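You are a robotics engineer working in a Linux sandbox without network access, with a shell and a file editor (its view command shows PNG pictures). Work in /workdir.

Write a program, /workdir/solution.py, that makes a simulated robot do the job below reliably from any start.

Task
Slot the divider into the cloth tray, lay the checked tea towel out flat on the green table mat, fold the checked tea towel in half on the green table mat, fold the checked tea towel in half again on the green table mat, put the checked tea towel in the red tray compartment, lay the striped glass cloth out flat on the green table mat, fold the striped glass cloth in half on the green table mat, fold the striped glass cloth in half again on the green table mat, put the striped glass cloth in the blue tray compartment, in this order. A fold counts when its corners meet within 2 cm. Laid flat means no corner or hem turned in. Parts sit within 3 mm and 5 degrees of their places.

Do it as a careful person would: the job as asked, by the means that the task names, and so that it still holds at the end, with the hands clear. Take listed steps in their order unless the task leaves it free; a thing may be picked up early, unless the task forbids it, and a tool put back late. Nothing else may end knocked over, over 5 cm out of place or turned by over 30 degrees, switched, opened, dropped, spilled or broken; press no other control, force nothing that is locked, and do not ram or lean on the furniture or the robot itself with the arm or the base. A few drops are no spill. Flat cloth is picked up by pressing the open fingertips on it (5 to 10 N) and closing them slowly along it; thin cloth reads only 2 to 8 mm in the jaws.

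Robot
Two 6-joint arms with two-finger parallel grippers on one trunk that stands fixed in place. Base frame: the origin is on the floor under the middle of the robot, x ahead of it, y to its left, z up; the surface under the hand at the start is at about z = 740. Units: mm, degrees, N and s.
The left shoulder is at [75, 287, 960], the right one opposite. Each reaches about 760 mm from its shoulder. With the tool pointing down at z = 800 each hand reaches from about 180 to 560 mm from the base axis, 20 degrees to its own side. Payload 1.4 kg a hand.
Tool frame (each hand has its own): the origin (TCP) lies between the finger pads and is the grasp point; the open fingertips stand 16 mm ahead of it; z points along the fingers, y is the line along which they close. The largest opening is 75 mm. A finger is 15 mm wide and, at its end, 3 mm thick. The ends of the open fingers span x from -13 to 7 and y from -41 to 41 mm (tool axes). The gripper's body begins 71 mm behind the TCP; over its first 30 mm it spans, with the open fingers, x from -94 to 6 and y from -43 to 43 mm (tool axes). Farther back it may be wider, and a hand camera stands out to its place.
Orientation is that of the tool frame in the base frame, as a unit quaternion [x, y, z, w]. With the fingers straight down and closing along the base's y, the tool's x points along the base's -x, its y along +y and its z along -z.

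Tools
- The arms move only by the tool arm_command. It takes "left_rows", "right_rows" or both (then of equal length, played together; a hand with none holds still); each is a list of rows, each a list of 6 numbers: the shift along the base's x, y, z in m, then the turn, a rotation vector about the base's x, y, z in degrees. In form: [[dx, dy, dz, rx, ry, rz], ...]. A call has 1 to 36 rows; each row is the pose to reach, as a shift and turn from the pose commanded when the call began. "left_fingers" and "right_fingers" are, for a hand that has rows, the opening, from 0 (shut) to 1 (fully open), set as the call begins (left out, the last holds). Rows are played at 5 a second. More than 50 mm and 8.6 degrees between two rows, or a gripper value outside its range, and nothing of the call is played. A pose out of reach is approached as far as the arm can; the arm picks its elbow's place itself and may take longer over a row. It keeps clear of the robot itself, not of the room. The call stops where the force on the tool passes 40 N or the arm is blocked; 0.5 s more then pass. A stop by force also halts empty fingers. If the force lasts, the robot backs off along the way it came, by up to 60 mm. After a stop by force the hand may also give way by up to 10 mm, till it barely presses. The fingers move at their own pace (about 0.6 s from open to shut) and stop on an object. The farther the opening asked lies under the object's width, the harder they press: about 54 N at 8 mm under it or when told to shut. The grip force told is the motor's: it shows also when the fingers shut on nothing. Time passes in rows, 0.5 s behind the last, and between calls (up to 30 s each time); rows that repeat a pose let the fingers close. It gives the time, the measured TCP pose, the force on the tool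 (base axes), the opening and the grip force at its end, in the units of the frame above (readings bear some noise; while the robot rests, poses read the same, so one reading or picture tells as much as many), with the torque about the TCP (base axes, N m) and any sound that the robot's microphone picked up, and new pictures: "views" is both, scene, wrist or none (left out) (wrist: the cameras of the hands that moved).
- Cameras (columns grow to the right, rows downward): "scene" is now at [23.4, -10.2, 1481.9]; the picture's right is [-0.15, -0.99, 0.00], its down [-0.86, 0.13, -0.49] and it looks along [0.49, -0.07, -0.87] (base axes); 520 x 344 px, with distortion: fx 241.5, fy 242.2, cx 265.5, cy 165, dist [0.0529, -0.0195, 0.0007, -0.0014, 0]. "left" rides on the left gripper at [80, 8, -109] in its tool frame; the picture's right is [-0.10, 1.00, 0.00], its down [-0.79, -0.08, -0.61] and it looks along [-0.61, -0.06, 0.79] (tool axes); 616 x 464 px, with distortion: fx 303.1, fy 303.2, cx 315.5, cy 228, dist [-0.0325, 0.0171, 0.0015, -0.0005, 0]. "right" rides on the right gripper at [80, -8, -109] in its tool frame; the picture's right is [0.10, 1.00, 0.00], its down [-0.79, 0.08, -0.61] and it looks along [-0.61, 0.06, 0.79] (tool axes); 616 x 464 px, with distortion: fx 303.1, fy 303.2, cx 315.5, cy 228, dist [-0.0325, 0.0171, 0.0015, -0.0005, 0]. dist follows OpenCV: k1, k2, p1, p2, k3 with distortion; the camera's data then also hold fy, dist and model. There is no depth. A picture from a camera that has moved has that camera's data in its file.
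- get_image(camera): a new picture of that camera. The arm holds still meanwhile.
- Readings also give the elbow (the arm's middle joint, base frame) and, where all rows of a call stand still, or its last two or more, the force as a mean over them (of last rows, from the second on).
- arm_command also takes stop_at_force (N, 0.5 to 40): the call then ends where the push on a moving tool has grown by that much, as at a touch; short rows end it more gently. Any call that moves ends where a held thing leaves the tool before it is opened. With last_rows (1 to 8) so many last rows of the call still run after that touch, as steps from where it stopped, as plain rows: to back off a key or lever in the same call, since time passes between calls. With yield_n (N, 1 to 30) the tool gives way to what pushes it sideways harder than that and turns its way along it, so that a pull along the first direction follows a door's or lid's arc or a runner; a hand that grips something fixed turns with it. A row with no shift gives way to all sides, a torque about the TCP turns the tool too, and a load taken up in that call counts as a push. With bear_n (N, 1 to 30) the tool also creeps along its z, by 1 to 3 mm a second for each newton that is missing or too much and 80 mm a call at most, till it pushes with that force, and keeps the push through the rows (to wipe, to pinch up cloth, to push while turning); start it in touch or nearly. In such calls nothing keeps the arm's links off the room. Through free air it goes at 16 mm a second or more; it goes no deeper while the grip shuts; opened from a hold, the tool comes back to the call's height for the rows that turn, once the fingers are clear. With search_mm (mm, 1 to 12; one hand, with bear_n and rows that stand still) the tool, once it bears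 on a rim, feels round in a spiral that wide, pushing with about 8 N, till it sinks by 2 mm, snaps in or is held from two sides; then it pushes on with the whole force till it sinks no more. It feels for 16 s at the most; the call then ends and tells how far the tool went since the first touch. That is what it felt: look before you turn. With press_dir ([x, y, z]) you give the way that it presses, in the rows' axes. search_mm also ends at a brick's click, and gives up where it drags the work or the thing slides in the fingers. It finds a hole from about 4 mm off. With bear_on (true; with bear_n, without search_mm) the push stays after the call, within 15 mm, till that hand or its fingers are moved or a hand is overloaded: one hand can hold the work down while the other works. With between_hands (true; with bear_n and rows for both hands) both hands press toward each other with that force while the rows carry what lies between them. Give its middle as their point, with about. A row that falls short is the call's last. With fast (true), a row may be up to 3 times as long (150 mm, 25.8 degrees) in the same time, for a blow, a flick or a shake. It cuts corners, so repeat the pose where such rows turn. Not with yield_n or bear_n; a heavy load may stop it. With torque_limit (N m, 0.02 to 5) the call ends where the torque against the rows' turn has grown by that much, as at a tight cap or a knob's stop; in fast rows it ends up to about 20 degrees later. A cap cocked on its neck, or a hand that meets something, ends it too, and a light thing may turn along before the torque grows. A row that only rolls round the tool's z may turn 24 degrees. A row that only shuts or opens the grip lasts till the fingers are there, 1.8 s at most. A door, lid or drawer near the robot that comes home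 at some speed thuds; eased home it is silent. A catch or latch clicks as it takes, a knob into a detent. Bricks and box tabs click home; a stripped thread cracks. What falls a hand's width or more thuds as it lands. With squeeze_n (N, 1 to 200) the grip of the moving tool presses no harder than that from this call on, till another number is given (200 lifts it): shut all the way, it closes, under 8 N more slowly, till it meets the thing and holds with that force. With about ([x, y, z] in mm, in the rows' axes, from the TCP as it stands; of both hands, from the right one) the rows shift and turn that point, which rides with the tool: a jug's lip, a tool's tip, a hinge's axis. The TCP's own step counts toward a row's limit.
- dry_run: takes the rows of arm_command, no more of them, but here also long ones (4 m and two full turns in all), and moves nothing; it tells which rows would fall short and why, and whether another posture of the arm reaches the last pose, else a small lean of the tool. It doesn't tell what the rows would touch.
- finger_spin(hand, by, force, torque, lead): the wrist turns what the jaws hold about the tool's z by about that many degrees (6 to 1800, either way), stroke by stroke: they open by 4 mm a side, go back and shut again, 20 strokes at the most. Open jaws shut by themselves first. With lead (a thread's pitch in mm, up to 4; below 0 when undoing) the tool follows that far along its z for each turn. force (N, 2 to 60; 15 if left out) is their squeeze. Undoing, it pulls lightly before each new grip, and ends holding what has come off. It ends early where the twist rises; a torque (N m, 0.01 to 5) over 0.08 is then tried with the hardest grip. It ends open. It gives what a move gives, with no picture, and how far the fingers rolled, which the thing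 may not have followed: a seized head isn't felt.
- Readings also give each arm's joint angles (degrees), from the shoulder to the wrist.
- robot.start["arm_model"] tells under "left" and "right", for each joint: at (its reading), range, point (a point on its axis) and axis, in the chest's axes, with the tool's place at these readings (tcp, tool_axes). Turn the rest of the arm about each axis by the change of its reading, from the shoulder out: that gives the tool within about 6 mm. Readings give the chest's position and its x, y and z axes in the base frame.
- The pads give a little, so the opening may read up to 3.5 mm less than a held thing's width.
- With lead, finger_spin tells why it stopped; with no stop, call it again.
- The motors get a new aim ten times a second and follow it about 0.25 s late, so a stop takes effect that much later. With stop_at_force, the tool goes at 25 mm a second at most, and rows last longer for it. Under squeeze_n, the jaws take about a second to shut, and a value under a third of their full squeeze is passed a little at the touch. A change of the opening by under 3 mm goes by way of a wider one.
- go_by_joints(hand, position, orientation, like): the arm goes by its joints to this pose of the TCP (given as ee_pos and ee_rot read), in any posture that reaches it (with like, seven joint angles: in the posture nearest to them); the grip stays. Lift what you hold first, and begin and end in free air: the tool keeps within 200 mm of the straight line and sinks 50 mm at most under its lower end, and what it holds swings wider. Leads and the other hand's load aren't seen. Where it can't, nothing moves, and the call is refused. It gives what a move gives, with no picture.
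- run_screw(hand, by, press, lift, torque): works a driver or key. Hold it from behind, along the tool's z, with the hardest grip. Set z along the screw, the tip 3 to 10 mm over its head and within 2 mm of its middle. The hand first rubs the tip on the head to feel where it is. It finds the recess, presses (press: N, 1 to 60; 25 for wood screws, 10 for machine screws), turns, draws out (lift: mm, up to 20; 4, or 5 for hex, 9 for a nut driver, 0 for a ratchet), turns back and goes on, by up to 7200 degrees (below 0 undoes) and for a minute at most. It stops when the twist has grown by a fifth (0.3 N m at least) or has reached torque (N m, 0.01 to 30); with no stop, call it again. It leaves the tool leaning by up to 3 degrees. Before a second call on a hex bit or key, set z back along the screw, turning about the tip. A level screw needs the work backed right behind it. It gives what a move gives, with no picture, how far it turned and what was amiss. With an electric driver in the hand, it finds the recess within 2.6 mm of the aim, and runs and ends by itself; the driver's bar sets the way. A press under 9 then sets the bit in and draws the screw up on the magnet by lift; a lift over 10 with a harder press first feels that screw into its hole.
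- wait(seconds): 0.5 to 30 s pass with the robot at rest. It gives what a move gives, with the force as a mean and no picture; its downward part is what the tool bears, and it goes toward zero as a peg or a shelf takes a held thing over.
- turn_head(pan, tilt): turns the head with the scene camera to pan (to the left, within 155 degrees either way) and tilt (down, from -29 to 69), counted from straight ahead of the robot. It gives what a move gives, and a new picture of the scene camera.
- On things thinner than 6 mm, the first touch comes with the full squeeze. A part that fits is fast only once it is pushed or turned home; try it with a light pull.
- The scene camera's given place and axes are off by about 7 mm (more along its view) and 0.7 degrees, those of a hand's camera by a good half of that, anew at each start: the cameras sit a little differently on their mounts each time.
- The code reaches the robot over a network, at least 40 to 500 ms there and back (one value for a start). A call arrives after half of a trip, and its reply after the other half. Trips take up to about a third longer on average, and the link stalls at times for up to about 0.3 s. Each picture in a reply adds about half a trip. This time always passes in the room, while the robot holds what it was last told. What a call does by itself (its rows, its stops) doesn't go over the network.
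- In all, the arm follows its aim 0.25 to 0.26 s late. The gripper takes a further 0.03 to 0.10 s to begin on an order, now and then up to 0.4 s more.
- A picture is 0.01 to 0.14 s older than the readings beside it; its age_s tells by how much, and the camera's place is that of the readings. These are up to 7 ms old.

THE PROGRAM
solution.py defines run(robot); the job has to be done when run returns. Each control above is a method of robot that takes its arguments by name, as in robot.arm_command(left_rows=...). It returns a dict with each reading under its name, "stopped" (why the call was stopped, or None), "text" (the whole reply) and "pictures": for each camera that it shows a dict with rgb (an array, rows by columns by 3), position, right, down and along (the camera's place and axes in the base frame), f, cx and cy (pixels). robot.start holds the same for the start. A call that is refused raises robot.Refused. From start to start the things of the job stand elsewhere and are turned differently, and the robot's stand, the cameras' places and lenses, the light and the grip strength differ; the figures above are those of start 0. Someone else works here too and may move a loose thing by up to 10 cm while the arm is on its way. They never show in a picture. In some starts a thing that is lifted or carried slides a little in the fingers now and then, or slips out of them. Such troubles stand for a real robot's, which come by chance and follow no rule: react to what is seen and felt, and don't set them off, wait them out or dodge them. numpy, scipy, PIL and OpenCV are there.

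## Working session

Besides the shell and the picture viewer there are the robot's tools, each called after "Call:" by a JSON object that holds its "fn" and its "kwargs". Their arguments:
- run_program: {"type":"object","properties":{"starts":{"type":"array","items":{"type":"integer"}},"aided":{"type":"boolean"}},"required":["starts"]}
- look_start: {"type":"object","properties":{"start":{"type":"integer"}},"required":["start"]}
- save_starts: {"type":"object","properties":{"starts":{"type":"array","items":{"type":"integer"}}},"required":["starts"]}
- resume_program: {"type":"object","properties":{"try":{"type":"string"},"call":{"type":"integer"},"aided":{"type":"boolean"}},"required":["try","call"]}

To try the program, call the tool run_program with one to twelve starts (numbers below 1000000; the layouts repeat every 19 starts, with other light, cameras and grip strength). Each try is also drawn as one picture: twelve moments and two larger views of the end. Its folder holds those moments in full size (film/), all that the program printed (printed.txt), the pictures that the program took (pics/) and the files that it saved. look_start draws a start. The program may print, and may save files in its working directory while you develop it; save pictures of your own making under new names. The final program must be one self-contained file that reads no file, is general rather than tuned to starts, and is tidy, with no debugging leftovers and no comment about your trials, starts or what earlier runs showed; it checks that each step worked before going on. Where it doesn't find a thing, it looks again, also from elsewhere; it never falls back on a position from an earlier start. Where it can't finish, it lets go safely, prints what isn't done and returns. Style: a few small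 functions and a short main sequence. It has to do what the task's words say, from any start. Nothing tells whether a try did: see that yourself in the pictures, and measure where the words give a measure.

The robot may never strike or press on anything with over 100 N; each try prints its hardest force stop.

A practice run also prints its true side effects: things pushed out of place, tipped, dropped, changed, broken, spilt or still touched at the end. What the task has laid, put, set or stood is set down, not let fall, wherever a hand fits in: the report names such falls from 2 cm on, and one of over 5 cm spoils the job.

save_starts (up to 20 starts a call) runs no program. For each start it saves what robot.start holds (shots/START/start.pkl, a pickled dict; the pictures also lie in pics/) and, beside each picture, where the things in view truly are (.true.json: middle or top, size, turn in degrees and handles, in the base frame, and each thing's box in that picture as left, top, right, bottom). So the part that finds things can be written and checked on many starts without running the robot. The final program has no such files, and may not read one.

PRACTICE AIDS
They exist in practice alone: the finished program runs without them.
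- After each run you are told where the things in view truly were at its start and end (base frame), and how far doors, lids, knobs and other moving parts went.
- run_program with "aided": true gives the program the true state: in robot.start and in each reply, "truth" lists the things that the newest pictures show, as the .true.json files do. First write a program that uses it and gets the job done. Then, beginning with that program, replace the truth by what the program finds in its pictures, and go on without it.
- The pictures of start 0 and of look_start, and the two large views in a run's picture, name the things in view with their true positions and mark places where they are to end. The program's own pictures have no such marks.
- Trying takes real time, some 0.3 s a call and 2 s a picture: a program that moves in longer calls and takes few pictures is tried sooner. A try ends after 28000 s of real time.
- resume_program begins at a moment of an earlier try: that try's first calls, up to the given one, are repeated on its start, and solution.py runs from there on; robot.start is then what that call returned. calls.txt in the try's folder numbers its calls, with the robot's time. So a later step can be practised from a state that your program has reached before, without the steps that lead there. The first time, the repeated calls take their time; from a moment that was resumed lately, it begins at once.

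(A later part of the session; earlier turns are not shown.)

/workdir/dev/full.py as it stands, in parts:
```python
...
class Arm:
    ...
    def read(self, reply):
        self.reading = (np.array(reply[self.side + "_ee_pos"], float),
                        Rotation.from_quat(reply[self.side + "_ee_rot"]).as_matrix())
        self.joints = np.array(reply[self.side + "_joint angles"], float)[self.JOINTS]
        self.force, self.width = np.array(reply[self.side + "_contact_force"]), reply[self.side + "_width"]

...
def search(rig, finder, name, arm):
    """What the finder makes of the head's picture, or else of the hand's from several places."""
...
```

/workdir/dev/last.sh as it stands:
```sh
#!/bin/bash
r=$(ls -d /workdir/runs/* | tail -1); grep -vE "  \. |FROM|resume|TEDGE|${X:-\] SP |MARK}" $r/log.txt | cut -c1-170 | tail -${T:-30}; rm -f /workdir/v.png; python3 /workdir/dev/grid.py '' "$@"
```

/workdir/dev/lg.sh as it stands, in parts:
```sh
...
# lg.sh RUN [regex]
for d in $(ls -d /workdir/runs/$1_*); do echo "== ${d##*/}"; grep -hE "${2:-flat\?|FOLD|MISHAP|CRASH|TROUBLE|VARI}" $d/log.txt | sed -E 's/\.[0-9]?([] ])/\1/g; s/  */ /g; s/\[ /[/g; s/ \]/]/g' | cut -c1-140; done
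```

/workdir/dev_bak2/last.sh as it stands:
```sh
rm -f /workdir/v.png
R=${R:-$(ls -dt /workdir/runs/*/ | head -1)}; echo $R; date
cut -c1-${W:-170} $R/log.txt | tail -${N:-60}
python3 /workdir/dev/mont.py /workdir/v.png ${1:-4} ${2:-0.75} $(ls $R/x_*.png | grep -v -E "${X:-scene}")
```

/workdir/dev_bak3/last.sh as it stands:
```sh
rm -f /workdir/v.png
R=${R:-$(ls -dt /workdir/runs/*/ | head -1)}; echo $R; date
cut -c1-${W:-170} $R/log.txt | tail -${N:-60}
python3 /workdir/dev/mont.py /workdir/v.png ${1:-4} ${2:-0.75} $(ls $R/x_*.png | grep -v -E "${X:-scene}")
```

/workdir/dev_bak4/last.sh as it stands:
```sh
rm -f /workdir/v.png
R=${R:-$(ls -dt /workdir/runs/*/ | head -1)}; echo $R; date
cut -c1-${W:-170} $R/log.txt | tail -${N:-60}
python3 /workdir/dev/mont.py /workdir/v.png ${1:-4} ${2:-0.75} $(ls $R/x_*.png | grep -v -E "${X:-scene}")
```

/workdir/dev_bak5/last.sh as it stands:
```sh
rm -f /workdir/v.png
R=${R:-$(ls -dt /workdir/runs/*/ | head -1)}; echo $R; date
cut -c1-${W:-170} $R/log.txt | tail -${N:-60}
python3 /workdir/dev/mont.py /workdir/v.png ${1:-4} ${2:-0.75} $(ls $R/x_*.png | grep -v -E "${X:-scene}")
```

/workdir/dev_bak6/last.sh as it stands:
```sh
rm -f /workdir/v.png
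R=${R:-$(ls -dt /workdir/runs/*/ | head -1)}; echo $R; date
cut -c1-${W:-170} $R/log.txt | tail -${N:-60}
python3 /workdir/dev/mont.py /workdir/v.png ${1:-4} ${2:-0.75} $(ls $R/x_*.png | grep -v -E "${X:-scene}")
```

```bash
cd /workdir; T=40 dev/last.sh 'scoop:0.8' 'target:2' 'landed:0.8' 'half:1' 'hc[lr]:1.3' 'hturned:1' 'quarter:1' 'corner:1.3'
```

```text
[128 227s] JUTS [-52.3 -33.3] -4.02 [315.3  -5.5]
[135 240s] JUTS [15.  15.4] 0.17 [257.3  -8. ]
[142 252s] JUTS [19. 19.] 0.25 [253.5  -7.6]
[142 252s] JUT 18.96 [272.2 117.7] [544.8 132.8]
[142 252s] JUT 18.99 [ 272.8 -137.1] [ 552.3 -155.5]
[143 252s] GRIP left (40, 0)
[144 252s] GRIP right (40, 0)
[146 260s]     ! ["left hand out of reach, approached as far as the arm can: row 4 (row 4: the arm would meet the robot's body; short by 5.0 mm and 1.0 degrees)"]
[158 272s] SCOOP [1.3, 1.7]
[160 279s] CORNER [ 6.7 -4.2] [ 0.  -0.3  5. ]
[161 279s] CORNER [ 6.  -7.7] [-0.4  0.8  1.5]
[162 282s] LAND [ 1.  -0.3  6.8] 1.3 [-0.5  1.  -2. ] 1.4
[170 292s] FOLD half area 1.05 [3.4 3.  3.  3.4] out [10.2  5.9] [298.4 198.8 302.  204.3] [462.8 -25.5] 3.39
[186 329s] FOLD hturned area 1.08 [2.7 2.7 3.8 3.8] out [10.1  9.8] [206.2 311.  194.  307.2] [462.2 -24.1] -2.49
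[188 331s] JUTS [-35.6 -35. ] -1.22 [307.8 -15.7]
[195 344s] JUTS [18.1 15.8] -0.05 [255.6 -29.5]
[202 356s] JUTS [22.2 19.5] 0.12 [251.7 -31.2]
[202 356s] JUT 22.26 [272.4  39.5] [561.1  63.9]
[202 356s] JUT 19.41 [ 272.7 -108.6] [ 558.6 -142.3]
[203 356s] GRIP left (40, 0)
[204 356s] GRIP right (40, 0)
[217 374s] SCOOP [2.1, 2.7]
[219 380s] CORNER [-15.  -12.6] [-0.6 -3.2  2.2]
[220 380s] CORNER [-0.3  2.1] [-0.7  3.8  1.8]
[221 383s] LAND [ 1.6 -2.3  4. ] 2.1 [0.4 1.6 0.3] 2.6
[227 391s] FOLD quarter area 1.13 [8.2 8.2 3.3 3.3] out [ 8.8 12.6] [187.9 159.  206.2 153. ] [482.8 -54. ] 0.51
```

View /workdir/v.png

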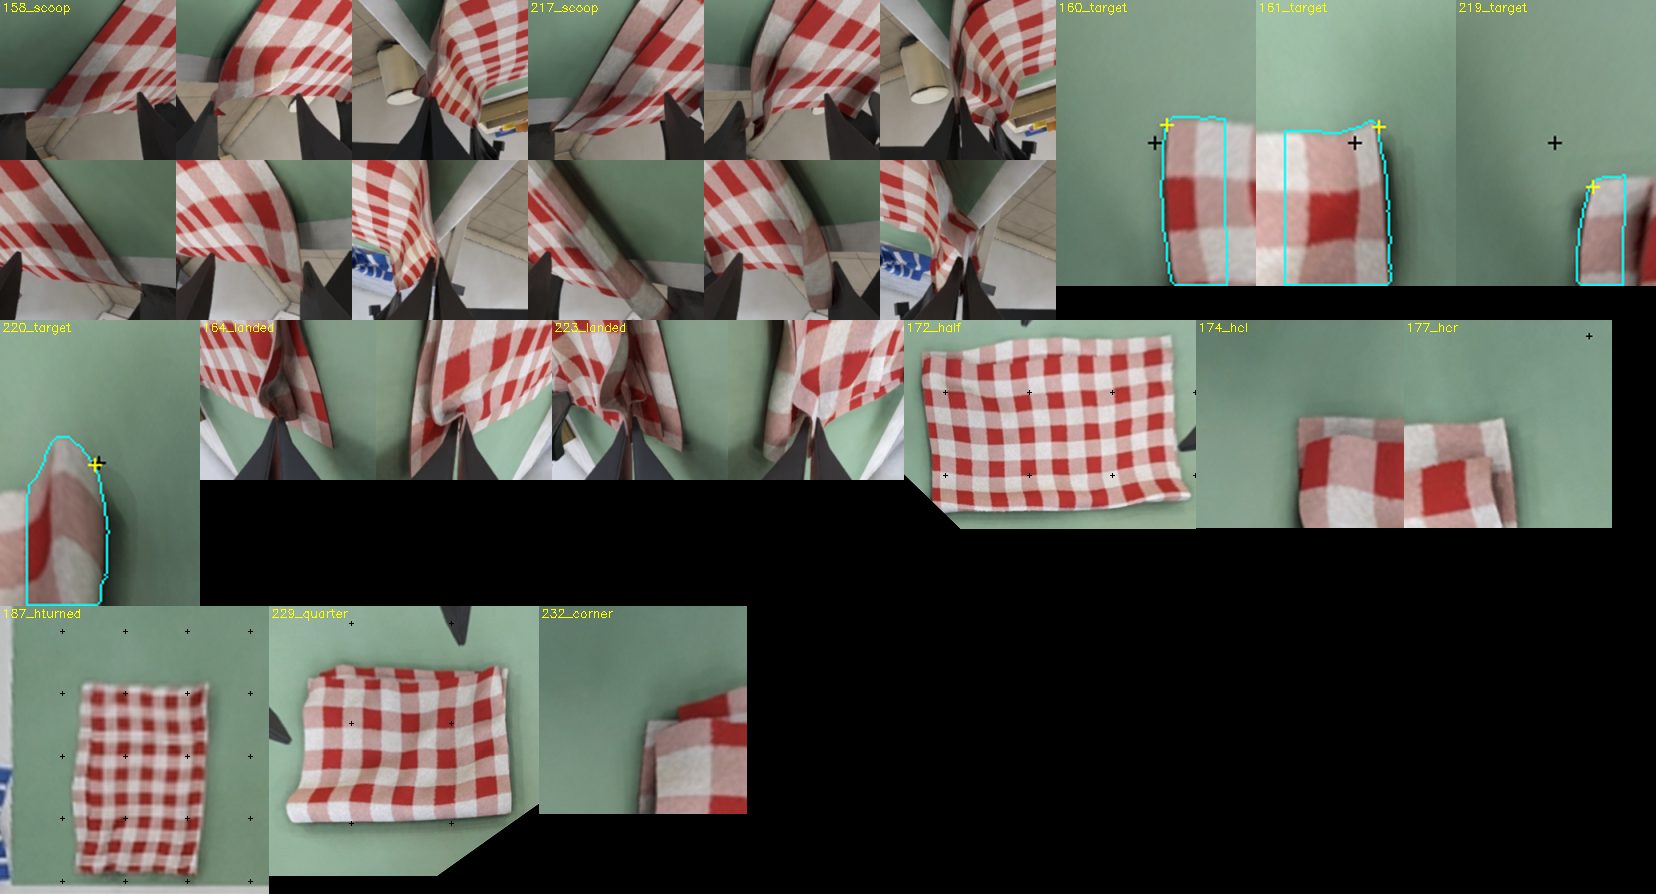

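```bash
cd /workdir && for r in 078_start182 060_start166; do echo == $r; awk '/MARK cal/{f=1} /flat\?/{exit} f' runs/$r/log.txt | grep -v "  \. " | cut -c1-150 | head -60; done
```

```text
== 078_start182
[56 73s] MARK cal call 56 real 118
[57 73s] tray [ 502.6 -416.5  746. ] [ 0.  -0.  -0.9] 0.22
[58 73s] bar (np.float32(0.900335), array([ 484., -264.]), 0)
[58 73s] divider [ 481.1 -263.   766. ] 1.46 [0. 0.] 0.18 67
[60 77s] divider [ 482.6 -263.5  766. ] 2.07 [0. 0.] 0.4 146
[62 78s] divider [ 482.7 -264.6  766. ] 1.87 [0. 0.] 0.49 171
[66 87s] slot [14. 32. 48.  6.  0.] [10.4 29.8 46.   5.3  0.2]
[67 87s] divider [ 533.7 -425.4  828.6] -90.54 [ 5.2 -0.6] 1.02 194
[67 87s] tray [ 497.2 -477.2  744.6] [ -0.5   0.8 -10.6] 0.15
[67 87s] held [ 0.8  0.8 -0.1] [0.  0.  0.1]
[68 90s] slot [ 9.  0. 46.  6.  0.] [ 4.5 -3.1 42.   5.1  0.2]
[69 94s] slot [ 9.  0. 20.  6.  0.] [ 9.2 -0.2 22.5  6.7  0.3]
[70 98s] slot [-8.  0. 20.  6.  0.] [ 5.4  1.2 20.6  7.3 -0.8]
[71 102s] slot [-5.  0. 20.  6.  0.] [ 6.2  0.5 18.2  7.6 -0.6]
[72 107s] slot [-5.  0. 20.  6.  0.] [ 1.3 -0.9 19.3  7.2 -0.1]
[73 111s] slot [-7.  0. 14.  0.  0.] [-2.9 -0.8 18.2  1.9  0.3]
[74 113s] slot [ 0.  0. -7.  0.  0.] [ 0.1 -0.6  9.3  1.9  0.4]
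[75 113s] MISHAP insert_divider the divider does not go down
[77 116s] slot [14. 32. 48.  6.  0.] [ 9.7 30.6 44.7  5.3  0. ]
[78 116s] divider [ 535.1 -428.6  826.8] -91.14 [ 5.2 -0.4] 2.86 248
[78 116s] tray [ 497.7 -476.9  744.6] [ -0.5   0.8 -10.5] 0.13
[78 116s] held [0. 0. 0.] [-0. -0.  0.]
[79 119s] slot [ 9.  0. 46.  6.  0.] [ 6.6 -2.9 41.1  4.9  0.2]
[80 123s] slot [ 9.  0. 20.  6.  0.] [ 5.4 -3.9 14.8  4.9  0.2]
[81 126s] slot [-8.  0. 20.  6.  0.] [-6.5 -1.7 19.2  5.3 -0.1]
[82 131s] slot [-7.  0. 14.  0.  0.] [-5.  -1.2 13.4  0.8 -0. ]
[83 132s] slot [ 0.  0. -7.  0.  0.] [-4.1 -1.5 10.4  0.8  0.1]
[88 139s] tray [ 496.7 -476.6  742.2] [ -0.2   0.2 -10.8] 0.21
[88 139s] divider [ 496.9 -476.5  783.7] -100.79 [ 8.7 -0.2] 2.06 201
[90 142s] tray [ 495.2 -473.1  745. ] [  0.2   0.1 -11. ] 0.39
[91 142s] bar (0.35, None, None)
[93 145s] bar (0.35, None, None)
[96 150s] bar (0.35, None, None)
[98 154s] bar (0.35, None, None)
[100 158s] bar (np.float32(0.49182004), array([ 679., -327.]), 8)
[100 158s] divider [ 679.3 -333.1  766. ] 8.44 [0. 0.] 0.06 51
[106 167s] tray [ 495.2 -473.   744.9] [  0.3   0.1 -11. ] 0.4
[107 167s] bar (0.35, None, None)
[109 169s] bar (0.35, None, None)
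[112 175s] bar (0.35, None, None)
[114 178s] bar (0.35, None, None)
[116 182s] bar (np.float32(0.5637137), array([ 676., -327.]), 8)
[116 182s] divider [ 676.8 -333.5  766. ] 8.14 [0. 0.] 0.06 53
[122 191s] tray [ 495.2 -473.   744.9] [  0.3   0.1 -11. ] 0.41
[123 191s] bar (0.35, None, None)
[125 194s] bar (0.35, None, None)
[128 199s] bar (0.35, None, None)
[130 202s] bar (0.35, None, None)
[132 206s] bar (np.float32(0.46390662), array([ 655., -330.]), 8)
[132 206s] divider [ 655.9 -336.2  766. ] 8.33 [0. 0.] 0.06 52
[138 216s] tray [ 495.3 -473.1  745. ] [  0.2   0.1 -11. ] 0.38
[139 216s] bar (0.35, None, None)
[141 218s] bar (0.35, None, None)
[144 223s] bar (0.35, None, None)
[146 227s] bar (0.35, None, None)
[148 231s] bar (np.float32(0.47450647), array([ 673., -330.]), 8)
[148 231s] divider [ 674.  -337.2  766. ] 8.26 [0. 0.] 0.06 47
[154 242s] TROUBLE the divider would not go into its slot
== 060_start166
[53 76s] MARK cal call 53 real 86
[54 76s] tray [ 519.8 -415.9  745.8] [ 0.   0.1 -2.6] 0.28
[55 76s] bar (np.float32(0.9034649), array([ 469., -261.]), -2)
[55 76s] divider [ 466.1 -262.8  766. ] -0.49 [0. 0.] 0.12 68
[57 82s] divider [ 467.7 -261.6  766. ] -0.29 [0. 0.] 0.26 164
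[59 84s] divider [ 468.  -262.4  766. ] -0.4 [0. 0.] 0.36 156
[63 94s] slot [14. 32. 48.  6.  0.] [10.7 29.6 43.8  5.5  0.3]
[64 94s] divider [ 552.  -423.7  825.6] -92.54 [ 5.5 -0.6] 1.69 222
[64 94s] tray [ 518.4 -421.8  745.3] [-0.6  0.9 -2.9] 0.25
[64 94s] held [-1.5  2.2 -1.1] [-0.   0.  -0.2]
[65 96s] slot [ 9.  0. 46.  6.  0.] [ 6.  -1.7 39.4  5.2  0. ]
[66 101s] slot [ 9.  0. 20.  6.  0.] [12.3  1.7 23.2  7.1 -0.1]
[67 105s] slot [-8.  0. 20.  6.  0.] [ 5.1  1.7 20.   7.7 -0.4]
[68 110s] slot [-5.  0. 20.  6.  0.] [ 5.4  1.2 19.9  7.7 -0.3]
[69 114s] slot [-5.  0. 20.  6.  0.] [ 2.5  0.9 21.3  7.4 -0.2]
[70 119s] slot [-7.  0. 14.  0.  0.] [-1.4 -0.1 18.6  2.2  0.4]
[71 121s] slot [ 0.  0. -7.  0.  0.] [-0.3  1.2  8.7  1.8  0.5]
[72 121s] MISHAP insert_divider the divider does not go down
[74 125s] slot [14. 32. 48.  6.  0.] [12.7 29.7 45.6  5.  -0.1]
[75 125s] divider [ 551.1 -429.6  827.3] -92.98 [ 5.  -0.5] 2.93 215
[75 125s] tray [ 519.  -420.   744.7] [-0.6  1.  -2.7] 0.25
[75 125s] held [ 0.  0. -0.] [ 0.  0. -0.]
[76 127s] slot [ 9.  0. 46.  6.  0.] [ 7.3 -1.  40.2  5.2 -0.2]
[77 132s] slot [ 9.  0. 20.  6.  0.] [ 7.4 -3.1 14.1  5.2 -0.2]
[78 135s] slot [-8.  0. 20.  6.  0.] [-3.4 -1.7 17.4  5.9 -0.2]
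[79 140s] slot [-7.  0. 14.  0.  0.] [-2.  -1.  13.1  1.3  0.3]
[80 142s] slot [ 0.  0. -7.  0.  0.] [-1.2 -1.3 10.8  1.3  0.3]
[85 150s] tray [ 519.  -419.9  743.5] [-0.2 -0.  -2.8] 0.27
[85 150s] divider [ 519.  -419.7  784.6] -92.8 [8.4 0. ] 1.55 188
[87 153s] tray [ 520.3 -417.9  745.3] [ 0.3  0.  -2.3] 0.45
[88 153s] bar (0.35, None, None)
[90 157s] bar (0.35, None, None)
[93 163s] bar (np.float32(0.68113124), array([ 700., -105.]), 10)
[93 163s] divider [ 701.1 -111.   766. ] 10.13 [0. 0.] 0.05 51
[99 176s] tray [ 520.3 -418.   745.3] [ 0.3  0.  -2.3] 0.44
[100 176s] bar (0.35, None, None)
[102 179s] bar (0.35, None, None)
[105 185s] bar (np.float32(0.68167436), array([ 688., -111.]), 10)
[105 185s] divider [ 692.6 -116.3  766. ] 9.83 [0. 0.] 0.08 64
[111 198s] tray [ 520.4 -418.   745.3] [ 0.3  0.  -2.3] 0.44
[112 198s] bar (0.35, None, None)
[114 202s] bar (0.35, None, None)
[117 208s] bar (np.float32(0.7041815), array([754., -39.]), 22)
[117 208s] divider [771.7 -27.1 766. ] 17.99 [0. 0.] 1.42 60
[119 212s] bar (0.35, None, None)
[121 216s] bar (0.35, None, None)
[122 219s] TROUBLE the divider is not to be seen
```

```bash
cd /workdir && sed -n '/^\[62 /,/^\[68 /p' runs/078_start182/log.txt | cut -c1-160; ls runs/078_start182 | grep -E "^x_0[5-8]" | tr '\n' ' '; python3 - <<'E'
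import cv2,numpy as np,glob
ims=[]
for r,ns in (('078_start182',(67,75,78,88)),('060_start166',(64,72,75,85))):
    row=[]
    for n in ns:
        f=glob.glob(f'runs/{r}/x_{n:03d}_right.png'); im=cv2.imread(f[0]); row.append(cv2.resize(im,None,fx=.75,fy=.75))
    ims.append(np.hstack(row))
cv2.imwrite('v.png',np.vstack(ims))
E
```

```text
[62 78s] divider [ 482.7 -264.6  766. ] 1.87 [0. 0.] 0.49 171
[63 81s]   . take_divider |r [ 419.4 -266.8  786.2] e[-1.3 -0.2  1.2] Fz1 w34.4 t0.1 
[64 82s]   . take_divider.grip |r [ 420.3 -267.   786.3] e[-0.4 -0.3  1.3] Fz1 w13.5 t0.1 
[65 84s]   . insert_divider |r [ 414.8 -267.4  836. ] e[-5.9 -0.8 -7. ] Fz-3 w13.5 t-0.0 
[66 87s]   . insert_divider |r [ 533.9 -361.1  841.9] e[-1.4  2.9 -2.7] Fz-1 w13.5 t-0.6 
[66 87s] slot [14. 32. 48.  6.  0.] [10.4 29.8 46.   5.3  0.2]
[67 87s] divider [ 533.7 -425.4  828.6] -90.54 [ 5.2 -0.6] 1.02 194
[67 87s] tray [ 497.2 -477.2  744.6] [ -0.5   0.8 -10.6] 0.15
[67 87s] held [ 0.8  0.8 -0.1] [0.  0.  0.1]
[68 90s]   . insert_divider |r [ 507.2 -414.5  835.8] e[-1.6  4.  -4.8] Fz-2 w13.5 t-1.6 
x_054_right.png x_057_scene.png x_058_box.png x_058_scene.png x_060_box.png x_060_right.png x_062_box.png x_062_right.png x_067_box.png x_067_right.png x_075_right.png x_078_box.png x_078_right.png x_084_right.png x_088_box.png x_088_right.png 
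```

View /workdir/v.png

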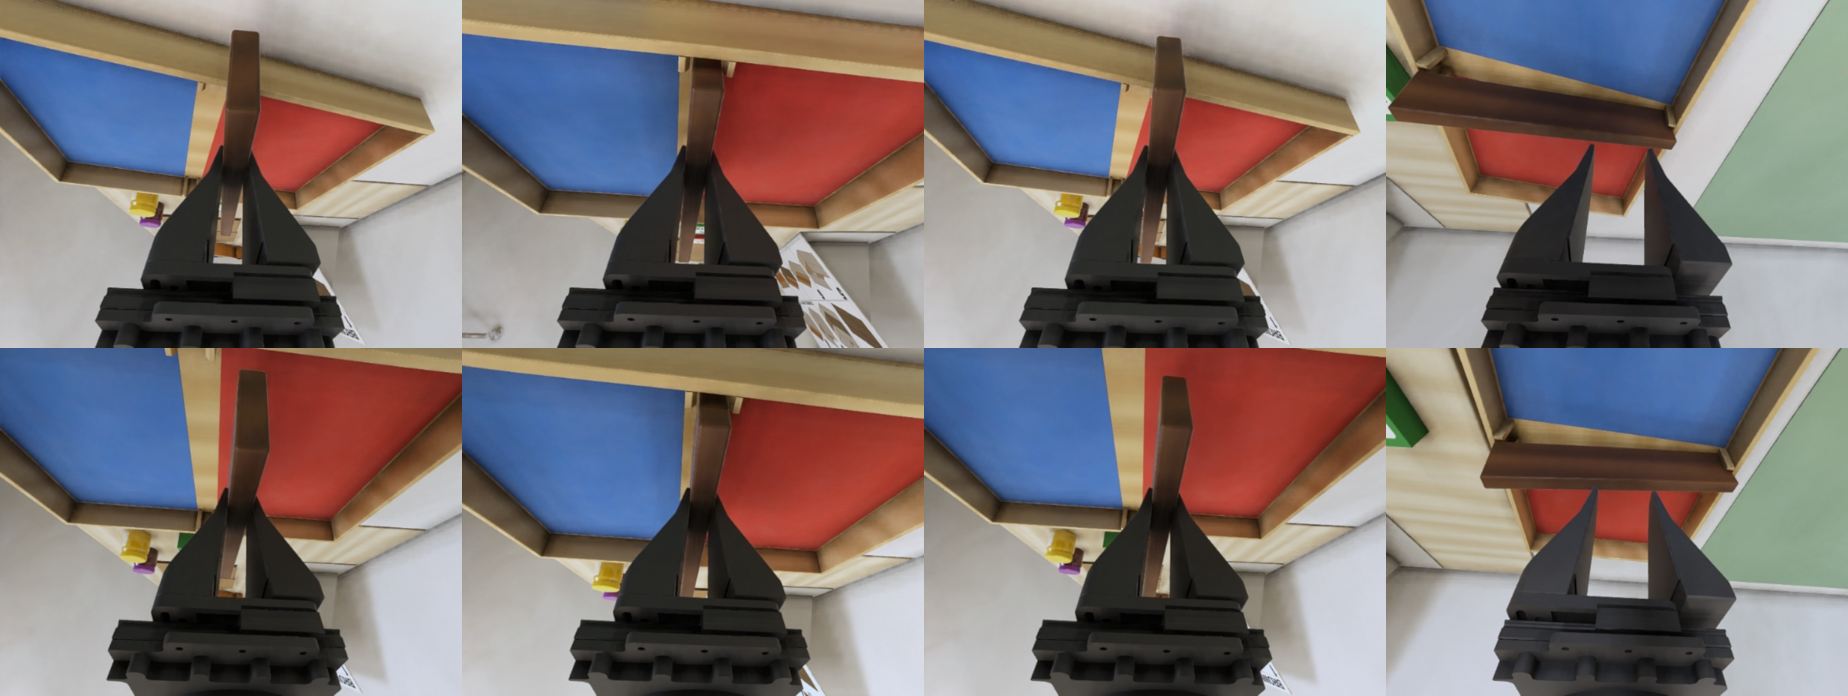

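```bash
cd /workdir && for d in runs/060_* runs/078_*; do echo -n "${d##*start} "; awk '/MARK cal/{f=1} /flat\?/{exit} f' $d/log.txt | grep -E "\] slot|held|MISHAP" | head -9 | sed -E 's/^\[[0-9]+ [0-9]+s\] //; s/slot \[[^]]*\] //; s/held (\[[^]]*\]).*/H\1/; s/MISHAP.*/MISHAP/; s/  */ /g; s/\[ /[/g; s/ \]/]/g' | sed -n '2p;4,9p' | tr '\n' ' '; echo; done | cut -c1-210
```

```text
165 H[3.5 -0.6 -2.3] [6.1 -0.6 15. 5.4 -0.1] [-0.7 -0.3 15.6 6.3 -0.4] [-2.6 0.1 11.9 0.9 0.] [0. 0.2 -0.1 0.4 -0.] 
166 H[-1.5 2.2 -1.1] [12.3 1.7 23.2 7.1 -0.1] [5.1 1.7 20. 7.7 -0.4] [5.4 1.2 19.9 7.7 -0.3] [2.5 0.9 21.3 7.4 -0.2] [-1.4 -0.1 18.6 2.2 0.4] [-0.3 1.2 8.7 1.8 0.5] 
167 H[0.5 1.9 -3.5] [5.3 -0.2 15.5 5.2 0.2] [-1.5 -0.2 16. 6.2 -0.2] [-3. 0.4 13. 0.8 0.2] [-0.5 1. -0.2 0.5 -0.] 
168 H[-2.4 -2. -2.2] [7. -1. 15. 5.4 -0.] [-1. -0.5 16.8 6.7 -0.4] [-2.9 -0.1 11. 0.6 -0.3] [-0.3 -0.3 -0.7 0.4 -0.1] 
169 H[4.4 -0.2 -2.] [5.3 -0.4 16.2 5.1 -0.2] [-0.4 -0.3 18.8 6.6 -0.6] [-1.7 -0.1 13.2 0.8 0.1] [0.6 0.4 -2.1 0.3 0.] 
170 H[1.6 -0.2 -2.5] [5.5 -0.9 16.2 5.2 -0.1] [-0.8 -1.1 17. 6.9 -0.4] [-2.2 0.5 12.4 1. 0.5] [0.2 0.6 -0.6 0.3 0.3] 
171 H[-2.2 2.1 -1.9] [5.8 -0.7 15.7 5.1 -0.] [-0.6 -0.6 17.2 6.5 -0.1] [-2.3 0.1 13.4 0.9 0.3] [-0.2 0.5 -1.7 0.4 0.1] 
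172 H[-1.1 2.4 -2.3] [5.8 -0.4 16. 5.1 -0.1] [-1.8 -0.2 18. 6.5 -0.4] [-3.5 0.4 12.6 0.7 0.1] [-0.7 1. -0.8 0.5 -0.2] 
173 H[-1.4 -0.9 -2.2] [5.4 -0.9 17.2 5.3 0.2] [-2.8 -1. 18.2 6.3 -0.3] [-4.6 -0.2 13.9 0.6 0.5] [-1.6 -0.2 0.5 0.4 0.2] 
174  ! ['stopped in row 1 (right hand): the held thing left the tool; the commanded pose is now the measured one'] [10.3 29.8 46.2 5.5 0.4] H[2.7 -1.3 -2.6] [5.5 -3.7 40.4 5.2 0.4] [6.2 -0.3 15.6 5.4 -0.1] [-1.
175  ! ['stopped in row 2 (right hand): the held thing left the tool; the commanded pose is now the measured one'] [10.1 29.5 47. 5.2 0.3] H[-1.8 2.8 -1.9] [4.6 -3.5 40.7 4.9 0.3] [5.6 0.2 17.4 5.3 0.1] [-1.8 0
176 H[-0.5 -1.2 -1.9] [5.8 -1.2 17. 5.1 -0.1] [-1.3 -0.9 17.2 6.6 -0.4] [-3.2 0. 12.9 0.7 0.6] [-0.2 0.6 -0.2 0.4 0.4] 
177 H[0.7 -1.1 -1.9] [5.9 -0.7 16.1 5.2 0.1] [-1.1 -0.6 17.7 6.7 -0.3] [-2.4 0.2 14. 1. 0.4] [0.2 0.8 -0.7 0.4 0.3] 
178 H[2.6 -1.8 -1.7] [5.5 -0.9 15.3 5.2 -0.2] [-0.2 -1. 16.6 6.9 -0.6] [-1.9 0.6 11.7 0.8 0.1] [0.7 0.1 -2.5 0.3 0.] 
179 H[-3.4 1.2 -1.9] [6.6 -1.7 15.9 5.6 0.2] [-2.8 -1.4 15.6 6. -0.3] [-4.6 -0.5 9.4 0.7 0.4] [-1.9 -0.6 1.3 0.3 0.2] 
180 H[-1.4 1. -0.6] [6.1 0.5 18. 5.5 -0.2] [-3.7 -0.2 16.6 6. -0.5] [-4.7 0.6 12.9 0.4 -0.3] [-2.3 0.9 3.9 0.4 -0.4] 
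181 H[3.9 0.7 -2.4] [6. 0.3 15.1 5.2 -0.1] [-1. 0.3 16.7 6.4 -0.5] [-2.5 0.5 11.5 1.1 0.1] [0.2 0.6 -1. 0.3 0.1] 
182 H[0.8 0.8 -0.1] [9.2 -0.2 22.5 6.7 0.3] [5.4 1.2 20.6 7.3 -0.8] [6.2 0.5 18.2 7.6 -0.6] [1.3 -0.9 19.3 7.2 -0.1] [-2.9 -0.8 18.2 1.9 0.3] [0.1 -0.6 9.3 1.9 0.4] 
183 H[1.4 -1.3 0.4] [5.1 3.5 34.2 5.1 0.4] [9. -0.2 16.6 5.2 0.2] [-1.2 -0.3 17.3 6.3 -0.4] [-2.8 0.1 13.1 0.8 -0.1] [-0.3 0.8 0.5 0.4 -0.2] 
184 H[-0.6 2.6 -2.] [7.4 0.3 20.5 5.8 0.1] [-1.6 -0.3 18.5 6.4 -0.3] [-2.5 -0.1 10.5 1. 0.2] [-0.6 0.8 1.1 0.8 0.] 
185 H[-0.5 -2.2 0.1] [6. -1.1 16.5 5.5 0.1] [-2.3 -0.8 16.4 6.3 -0.6] [-3.5 -0.1 10.8 0.8 0.3] [-1.4 0.3 1.7 0.2 0.1] 
186 H[0.5 1.9 -2.8] [6.2 -0.1 14.7 5.3 -0.] [-0.9 -0.1 16.9 6.4 -0.3] [-2.9 0.1 12.2 0.8 0.3] [-0.1 1.1 -0.4 0.4 -0.1] 
187 H[2.4 1.1 -1.5] [5.1 -0.1 17.1 5. 0.] [-0.6 -0.2 17. 6.5 -0.5] [-2.3 0.4 13.8 0.8 0.6] [-0.2 1.1 -0.6 -0. 0.3] 
188 H[2.7 0.2 -2.2] [5.9 -0.7 15.6 5.1 -0.] [-0.9 -1.2 17.2 6.4 -0.3] [-2.2 -0.3 14. 1. 0.2] [-0.1 0.6 -1.3 0.3 0.] 
```

```bash
cd /workdir && cat dev/sheet.py | head -30; python3 dev/sheet.py 078 put:0:0.58 put:1:0.58 edge:0:0.56 edge:1:0.56
```

```text
import cv2,glob,numpy as np,re,sys
# sheet.py RUN  name[:scale[:crop]] ... : one column per start, rows = (name x cloth)
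run=sys.argv[1]; cols=[]
ds=sorted(glob.glob(f'/workdir/runs/{run}_*'))
def tag(d):
    m=re.search(r'TAG (\S+)',open(d+'/log.txt').read()); return m[1] if m else ''
ds.sort(key=tag)
for d in ds:
    col=[]
    for spec in sys.argv[2:]:
        name,k,sc,*crop=spec.split(':'); fs=sorted(glob.glob(d+f'/x_*_{name}.png')); k=int(k)
        if not -len(fs)<=k<len(fs): col.append(None); continue
        a=cv2.imread(fs[k])
        if crop: x0,y0,x1,y1=map(int,crop[0].split(',')); a=a[y0:y1,x0:x1]
        col.append(cv2.resize(a,None,fx=float(sc),fy=float(sc),interpolation=cv2.INTER_AREA if float(sc)<1 else cv2.INTER_CUBIC))
    if any(c is not None for c in col): cols.append((d,col))
H=[max([c[i].shape[0] for _,c in cols if c[i] is not None]+[1]) for i in range(len(cols[0][1]))]; W=max(i.shape[1] for _,c in cols for i in c if i is not None)
out=[]
for d,c in cols:
    im=np.vstack([np.zeros((h,W,3),np.uint8) if i is None else np.pad(i,((0,h-i.shape[0]),(0,W-i.shape[1]),(0,0))) for i,h in zip(c,H)])
    cv2.putText(im,d.split('start')[-1]+' '+tag(d),(2,12),0,.45,(0,255,255),1); out.append(im)
per=max(1,2000//W); per=-(-len(out)//-(-len(out)//per))
while len(out)%per: out.append(out[0]*0)
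cv2.imwrite('/workdir/v.png',np.vstack([np.hstack(out[i:i+per]) for i in range(0,len(out),per)]))
```

View /workdir/v.png

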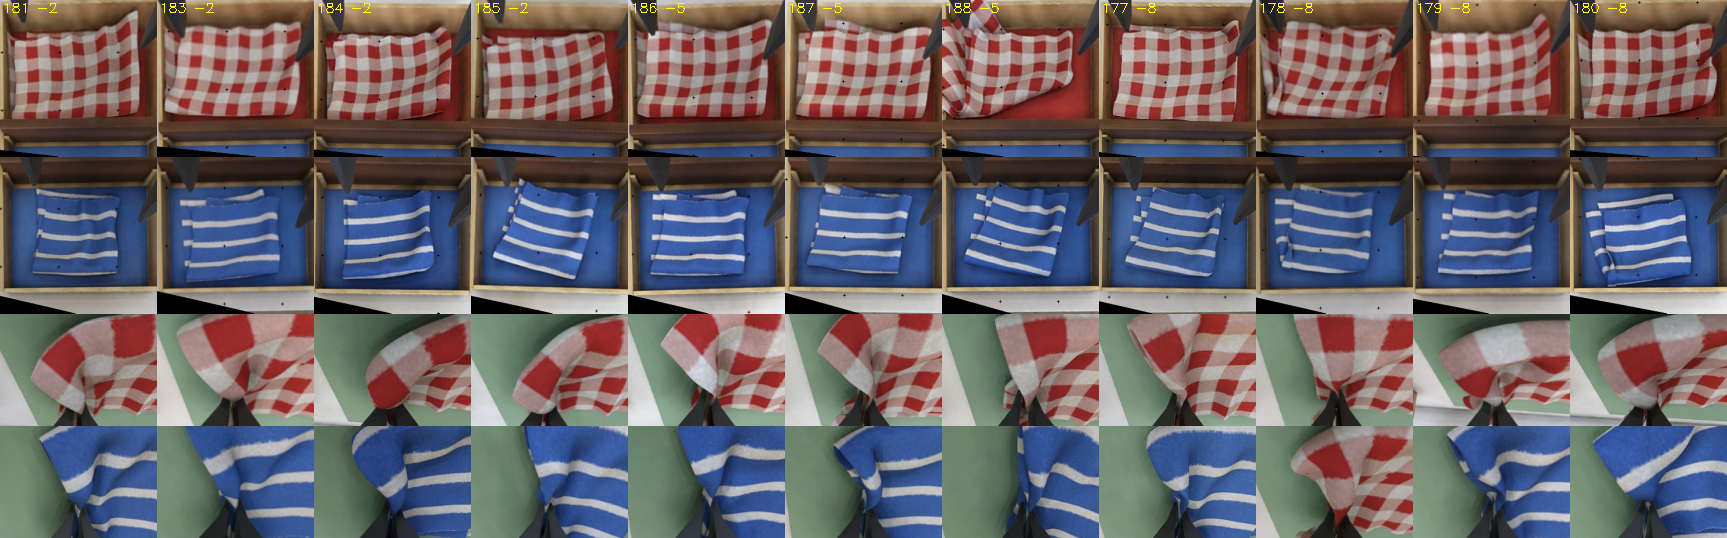

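```bash
cd /workdir && grep -h -B3 -E "MISHAP (hang|fetch|smooth)" runs/0[5-8]*/log.txt | cut -c1-230 | tail -40; for d in runs/060_* runs/078_*; do echo -n "${d##*start}: r$(grep -c 'flat? red' $d/log.txt) b$(grep -c 'flat? blue' $d/log.txt) h$(grep -c ' hang |' $d/log.txt); "; done
```

```text
[239 513s]   . hang |l [ 430.9   62.6 1055.3] e[ 1.  -0.1 -3.1] Fz6 w2.2 t-1.8 |r [ 430.7 -116.2 1054.9] e[ 0.7 -1.  -3.6] Fz4 w2.4 t0.1 
[240 516s]   . hang |l [ 248.1   60.5 1012.6] e[0. 0. 0.] Fz3 w2.2 t-0.2 |r [ 248.2 -114.2 1039.4] e[0. 0. 0.] Fz1 w2.4 t-0.4 
[240 516s]     ! ['right hand out of reach, approached as far as the arm can: row 11 (row 11: the arm would meet the other arm; short by 31.0 mm and 0.0 degrees)']
[240 516s] MISHAP hang out of reach
--
[224 434s]   . hang |l [ 439.2   57.1 1061.7] e[ 2.5 -1.8  3.3] Fz1 w2.7 t-2.9 |r [ 437.4 -119.3 1056.5] e[ 0.6 -0.2 -2. ] Fz5 w2.3 t-0.1 
[225 437s]   . hang |l [ 254.8   58.  1012.1] e[0. 0. 0.] Fz3 w2.7 t-0.1 |r [ 255.4 -119.3 1029.6] e[0. 0. 0.] Fz2 w2.3 t-0.1 
[225 437s]     ! ['right hand out of reach, approached as far as the arm can: row 11 (row 11: the arm would meet the other arm; short by 19.0 mm and 0.0 degrees)']
[225 437s] MISHAP hang out of reach
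165: r5 b3 h0; 166: r0 b0 h0; 167: r4 b5 h4; 168: r8 b5 h4; 169: r5 b3 h0; 170: r4 b19 h7; 171: r5 b3 h0; 172: r4 b3 h0; 173: r4 b3 h0; 174: r4 b3 h0; 175: r6 b3 h4; 176: r6 b3 h0; 177: r4 b3 h0; 178: r5 b3 h0; 179: r6 b3 h0; 180: r5 b3 h0; 181: r5 b3 h0; 182: r0 b0 h0; 183: r5 b3 h0; 184: r11 b4 h8; 185: r4 b3 h0; 186: r7 b3 h0; 187: r5 b3 h0; 188: r4 b3 h0; 
```

```bash
cd /workdir && python3 - <<'E'
import cv2,glob,numpy as np,re
ims=[]
for r,col,lo,hi in (('060_start170','blue',0,20),('078_start184','red',1,11)):
    ns=[int(m[1]) for m in re.finditer(r'\[(\d+) \d+s\] flat\? '+col,open(f'runs/{r}/log.txt').read())][lo:hi]
    for n in ns:
        f=glob.glob(f'runs/{r}/x_{n:03d}_scene.png')[0]
        im=cv2.imread(f)[95:235,170:350]; im=cv2.resize(im,None,fx=1.4,fy=1.4,interpolation=cv2.INTER_CUBIC); cv2.putText(im,str(n),(3,14),0,.5,(0,0,0),1); ims.append(im)
while len(ims)%6: ims.append(ims[0]*0)
cv2.imwrite('v.png',np.vstack([np.hstack(ims[i:i+6]) for i in range(0,len(ims),6)]))
E
grep -E "flat\? blue|MISHAP| hang \|" runs/060_start170/log.txt | sed -E 's/ hang \|.*/ hang/; s/\.[0-9]?([] ])/\1/g; s/  */ /g' | cut -c1-100
```

```text
[175 326s] flat? blue on 0.00 area 0.52 [107 91 50 107] [225 174 224 176 ] [-32 303] -5.41 False
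[182 344s] flat? blue on 0.00 area 0.52 [106 91 50 106] [227 171 223 176] [-32 304 ] -5.06 False
[189 360s] flat? blue on 0.00 area 0.53 [107 92 50 107] [217 172 223 179] [-32 303] -5.69 False
[196 376s] flat? blue on 0.93 area 0.93 [ 7 8 43 43] [288 282 249 251] [-11 103] -18.39 False
[203 392s] flat? blue on 1.00 area 0.93 [12 10 25 25] [289 280 252 257] [-13 3] -1.62 True
[210 404s] flat? blue on 1.00 area 0.94 [11 9 24 27] [287 285 257 258] [-15 0] -1.62 True
[217 415s] flat? blue on 1.00 area 0.95 [10 9 23 26] [281 286 260 258] [-18 -0] -2.49 False
[223 431s] hang
[224 434s] hang
[225 437s] hang
[225 437s] MISHAP hang out of reach
[231 448s] flat? blue on 1.00 area 0.54 [120 120 34 97] [235 158 243 192] [44 -7] -11.86 False
[238 462s] flat? blue on 1.00 area 0.64 [110 110 24 68] [272 165 256 207] [-2 29] 6.13 False
[245 478s] flat? blue on 1.00 area 0.93 [ 6 10 37 37] [287 280 253 250 ] [-6 0] -1.28 True
[252 490s] flat? blue on 1.00 area 0.92 [ 6 12 37 37] [283 279 247 252] [-18 -10] -3.25 False
[259 505s] flat? blue on 1.00 area 0.96 [ 8 7 30 30] [291 277 246 265] [-8 -7] -1.31 True
[265 519s] hang
[266 522s] hang
[267 529s] hang
[270 534s] hang
[272 536s] flat? blue on 1.00 area 0.96 [14 6 15 26] [285 278 262 260] [-14 -3] -1.97 False
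[279 551s] flat? blue on 1.00 area 0.98 [ 8 8 12 18] [294 281 262 270] [-8 1] -2 True
[286 563s] flat? blue on 1.00 area 1.01 [ 5 3 5 14] [282 280 272 280 ] [-11 1] -2.75 False
[293 578s] flat? blue on 1.00 area 1.01 [ 5 4 5 13] [286 280 270 281] [-11 2] -2.41 True
[300 589s] flat? blue on 1.00 area 1.03 [3 3 3 6] [284 278 276 286] [-13 2] -2.53 False
[307 603s] flat? blue on 1.00 area 1.03 [4 2 3 5] [282 288 276 286] [-12 2] -2.49 False
[314 617s] flat? blue on 1.00 area 1.02 [6 3 3 6] [286 289 282 286] [-8 -2] -0.28 True
```

View /workdir/v.png

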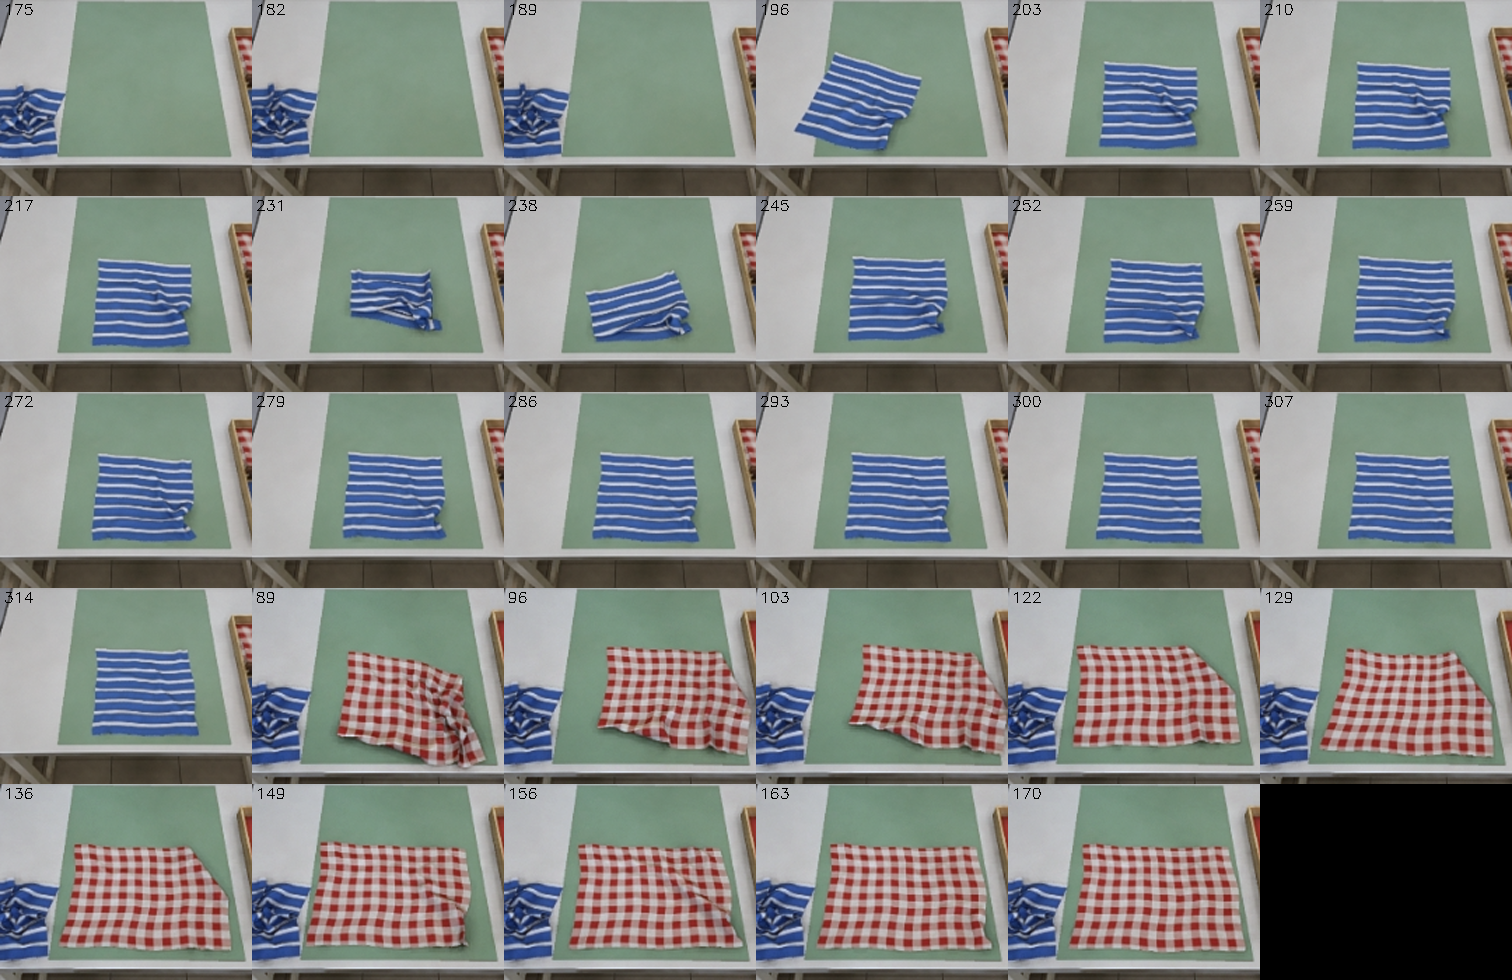

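```bash
cd /workdir && sed -n '/^\[175 /,/^\[196 /p' runs/060_start170/log.txt | grep -v park | cut -c1-200; sed -n '/flat? blue/,$p' runs/060_start171/log.txt | head -6 | cut -c1-150;  python3 - <<'E'
import cv2,glob,numpy as np,re
ims=[]
for d in sorted(glob.glob('runs/060_*')+glob.glob('runs/078_*')):
    m=re.search(r'\[(\d+) \d+s\] flat\? blue',open(d+'/log.txt').read())
    if not m: continue
    im=cv2.imread(f'{d}/x_{int(m[1]):03d}_scene.png')[140:230,140:230]; im=cv2.resize(im,None,fx=2,fy=2,interpolation=cv2.INTER_CUBIC); cv2.putText(im,d[-3:]+' L%d'%(int(d[-3:])%19),(3,14),0,.5,(0,0,0),1); ims.append(im)
while len(ims)%8: ims.append(ims[0]*0)
cv2.imwrite('v.png',np.vstack([np.hstack(ims[i:i+8]) for i in range(0,len(ims),8)]))
E
```

```text
[175 326s] flat? blue on 0.00 area 0.52 [107.7  91.7  50.7 107.7] [225.7 174.  224.3 176. ] [-32.6 303.6] -5.41 False
[176 330s]   . touch |l [478.1 205.1 783.8] e[0.3 0.9 1.8] Fz1 w7.9 t-0.0 
[177 332s]   . touch |l [478.9 203.9 767.5] e[ 1.1 -0.3  2.5] Fz0 w7.9 t-0.0 
[178 333s]   . touch |l [474.4 205.5 755.1] e[-2.3  1.1 -3.9] Fz4 w7.8 t0.0 
[179 338s]   . fetch |l [469.6  14.6 755.7] e[-55.9  96.4  -1.3] Fz15 w6.8 t6.2 
[180 340s]   . fetch |l [469.1  13.5 795.8] e[-0.5 -1.   0.1] Fz2 w8.0 t5.9 
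[182 344s] flat? blue on 0.00 area 0.52 [106.5  91.3  50.5 106.5] [227.4 171.8 223.8 176.3] [-32.1 304. ] -5.06 False
[183 347s]   . touch |l [479.5 203.2 783.6] e[1.1 0.8 1.6] Fz1 w8.0 t-0.2 
[184 348s]   . touch |l [479.4 202.9 767.4] e[1.  0.5 2.4] Fz0 w8.0 t-0.2 
[185 349s]   . touch |l [475.9 203.  755. ] e[-1.5  1.1 -4. ] Fz4 w8.0 t0.1 
[186 354s]   . fetch |l [474.    1.  755.9] e[-51.9  83.2  -1.1] Fz14 w6.7 t3.8 
[187 356s]   . fetch |l [475.1  -0.1 797.7] e[ 1.1 -1.1  1.8] Fz2 w7.6 t3.6 
[189 360s] flat? blue on 0.00 area 0.53 [107.3  92.   50.4 107.3] [217.2 172.  223.8 179.7] [-32.8 303.8] -5.69 False
[190 363s]   . touch |l [482.6 211.2 784.3] e[ 1.2 -0.5  2.3] Fz2 w7.6 t0.1 
[191 365s]   . touch |l [483.  211.5 767.1] e[ 1.5 -0.2  2.1] Fz1 w7.6 t0.1 
[192 366s]   . touch |l [479.  212.1 754.8] e[-0.9  0.2 -4.2] Fz2 w7.6 t0.1 
[193 371s]   . fetch |l [521.6 -73.8 758.5] e[-6.3  9.9  1.5] Fz8 w7.5 t-9.2 
[194 372s]   . fetch |l [526.  -76.3 805.2] e[ 4.4 -2.5  6.7] Fz0 w7.6 t-9.9 
[196 376s] flat? blue on 0.93 area 0.93 [ 7.3  8.1 43.5 43.5] [288.7 282.  249.4 251.6] [-11.9 103.3] -18.39 False
[182 317s] flat? blue on 0.01 area 0.53 [98.6 91.3 50.8 98.6] [222.1 176.  219.7 179.8] [-34.  303.8] -4.73 False
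[183 322s]   . touch |l [475.  196.8 784.6] e[1.6 0.1 2.6] Fz2 w7.8 t-0.2 
[184 323s]   . touch |l [475.  197.  768.3] e[1.6 0.3 3.3] Fz1 w7.8 t-0.2 
[185 324s]   . touch |l [473.  197.4 759.6] e[1.2 1.  0.6] Fz3 w7.8 t0.0 
[186 329s]   . fetch |l [520.7 -78.1 761.9] e[-0.1  5.   4.9] Fz7 w7.8 t-10.6 
[187 330s]   . fetch |l [519.9 -76.7 795.6] e[-0.8  1.4 -6.3] Fz-1 w7.8 t-10.5 
```

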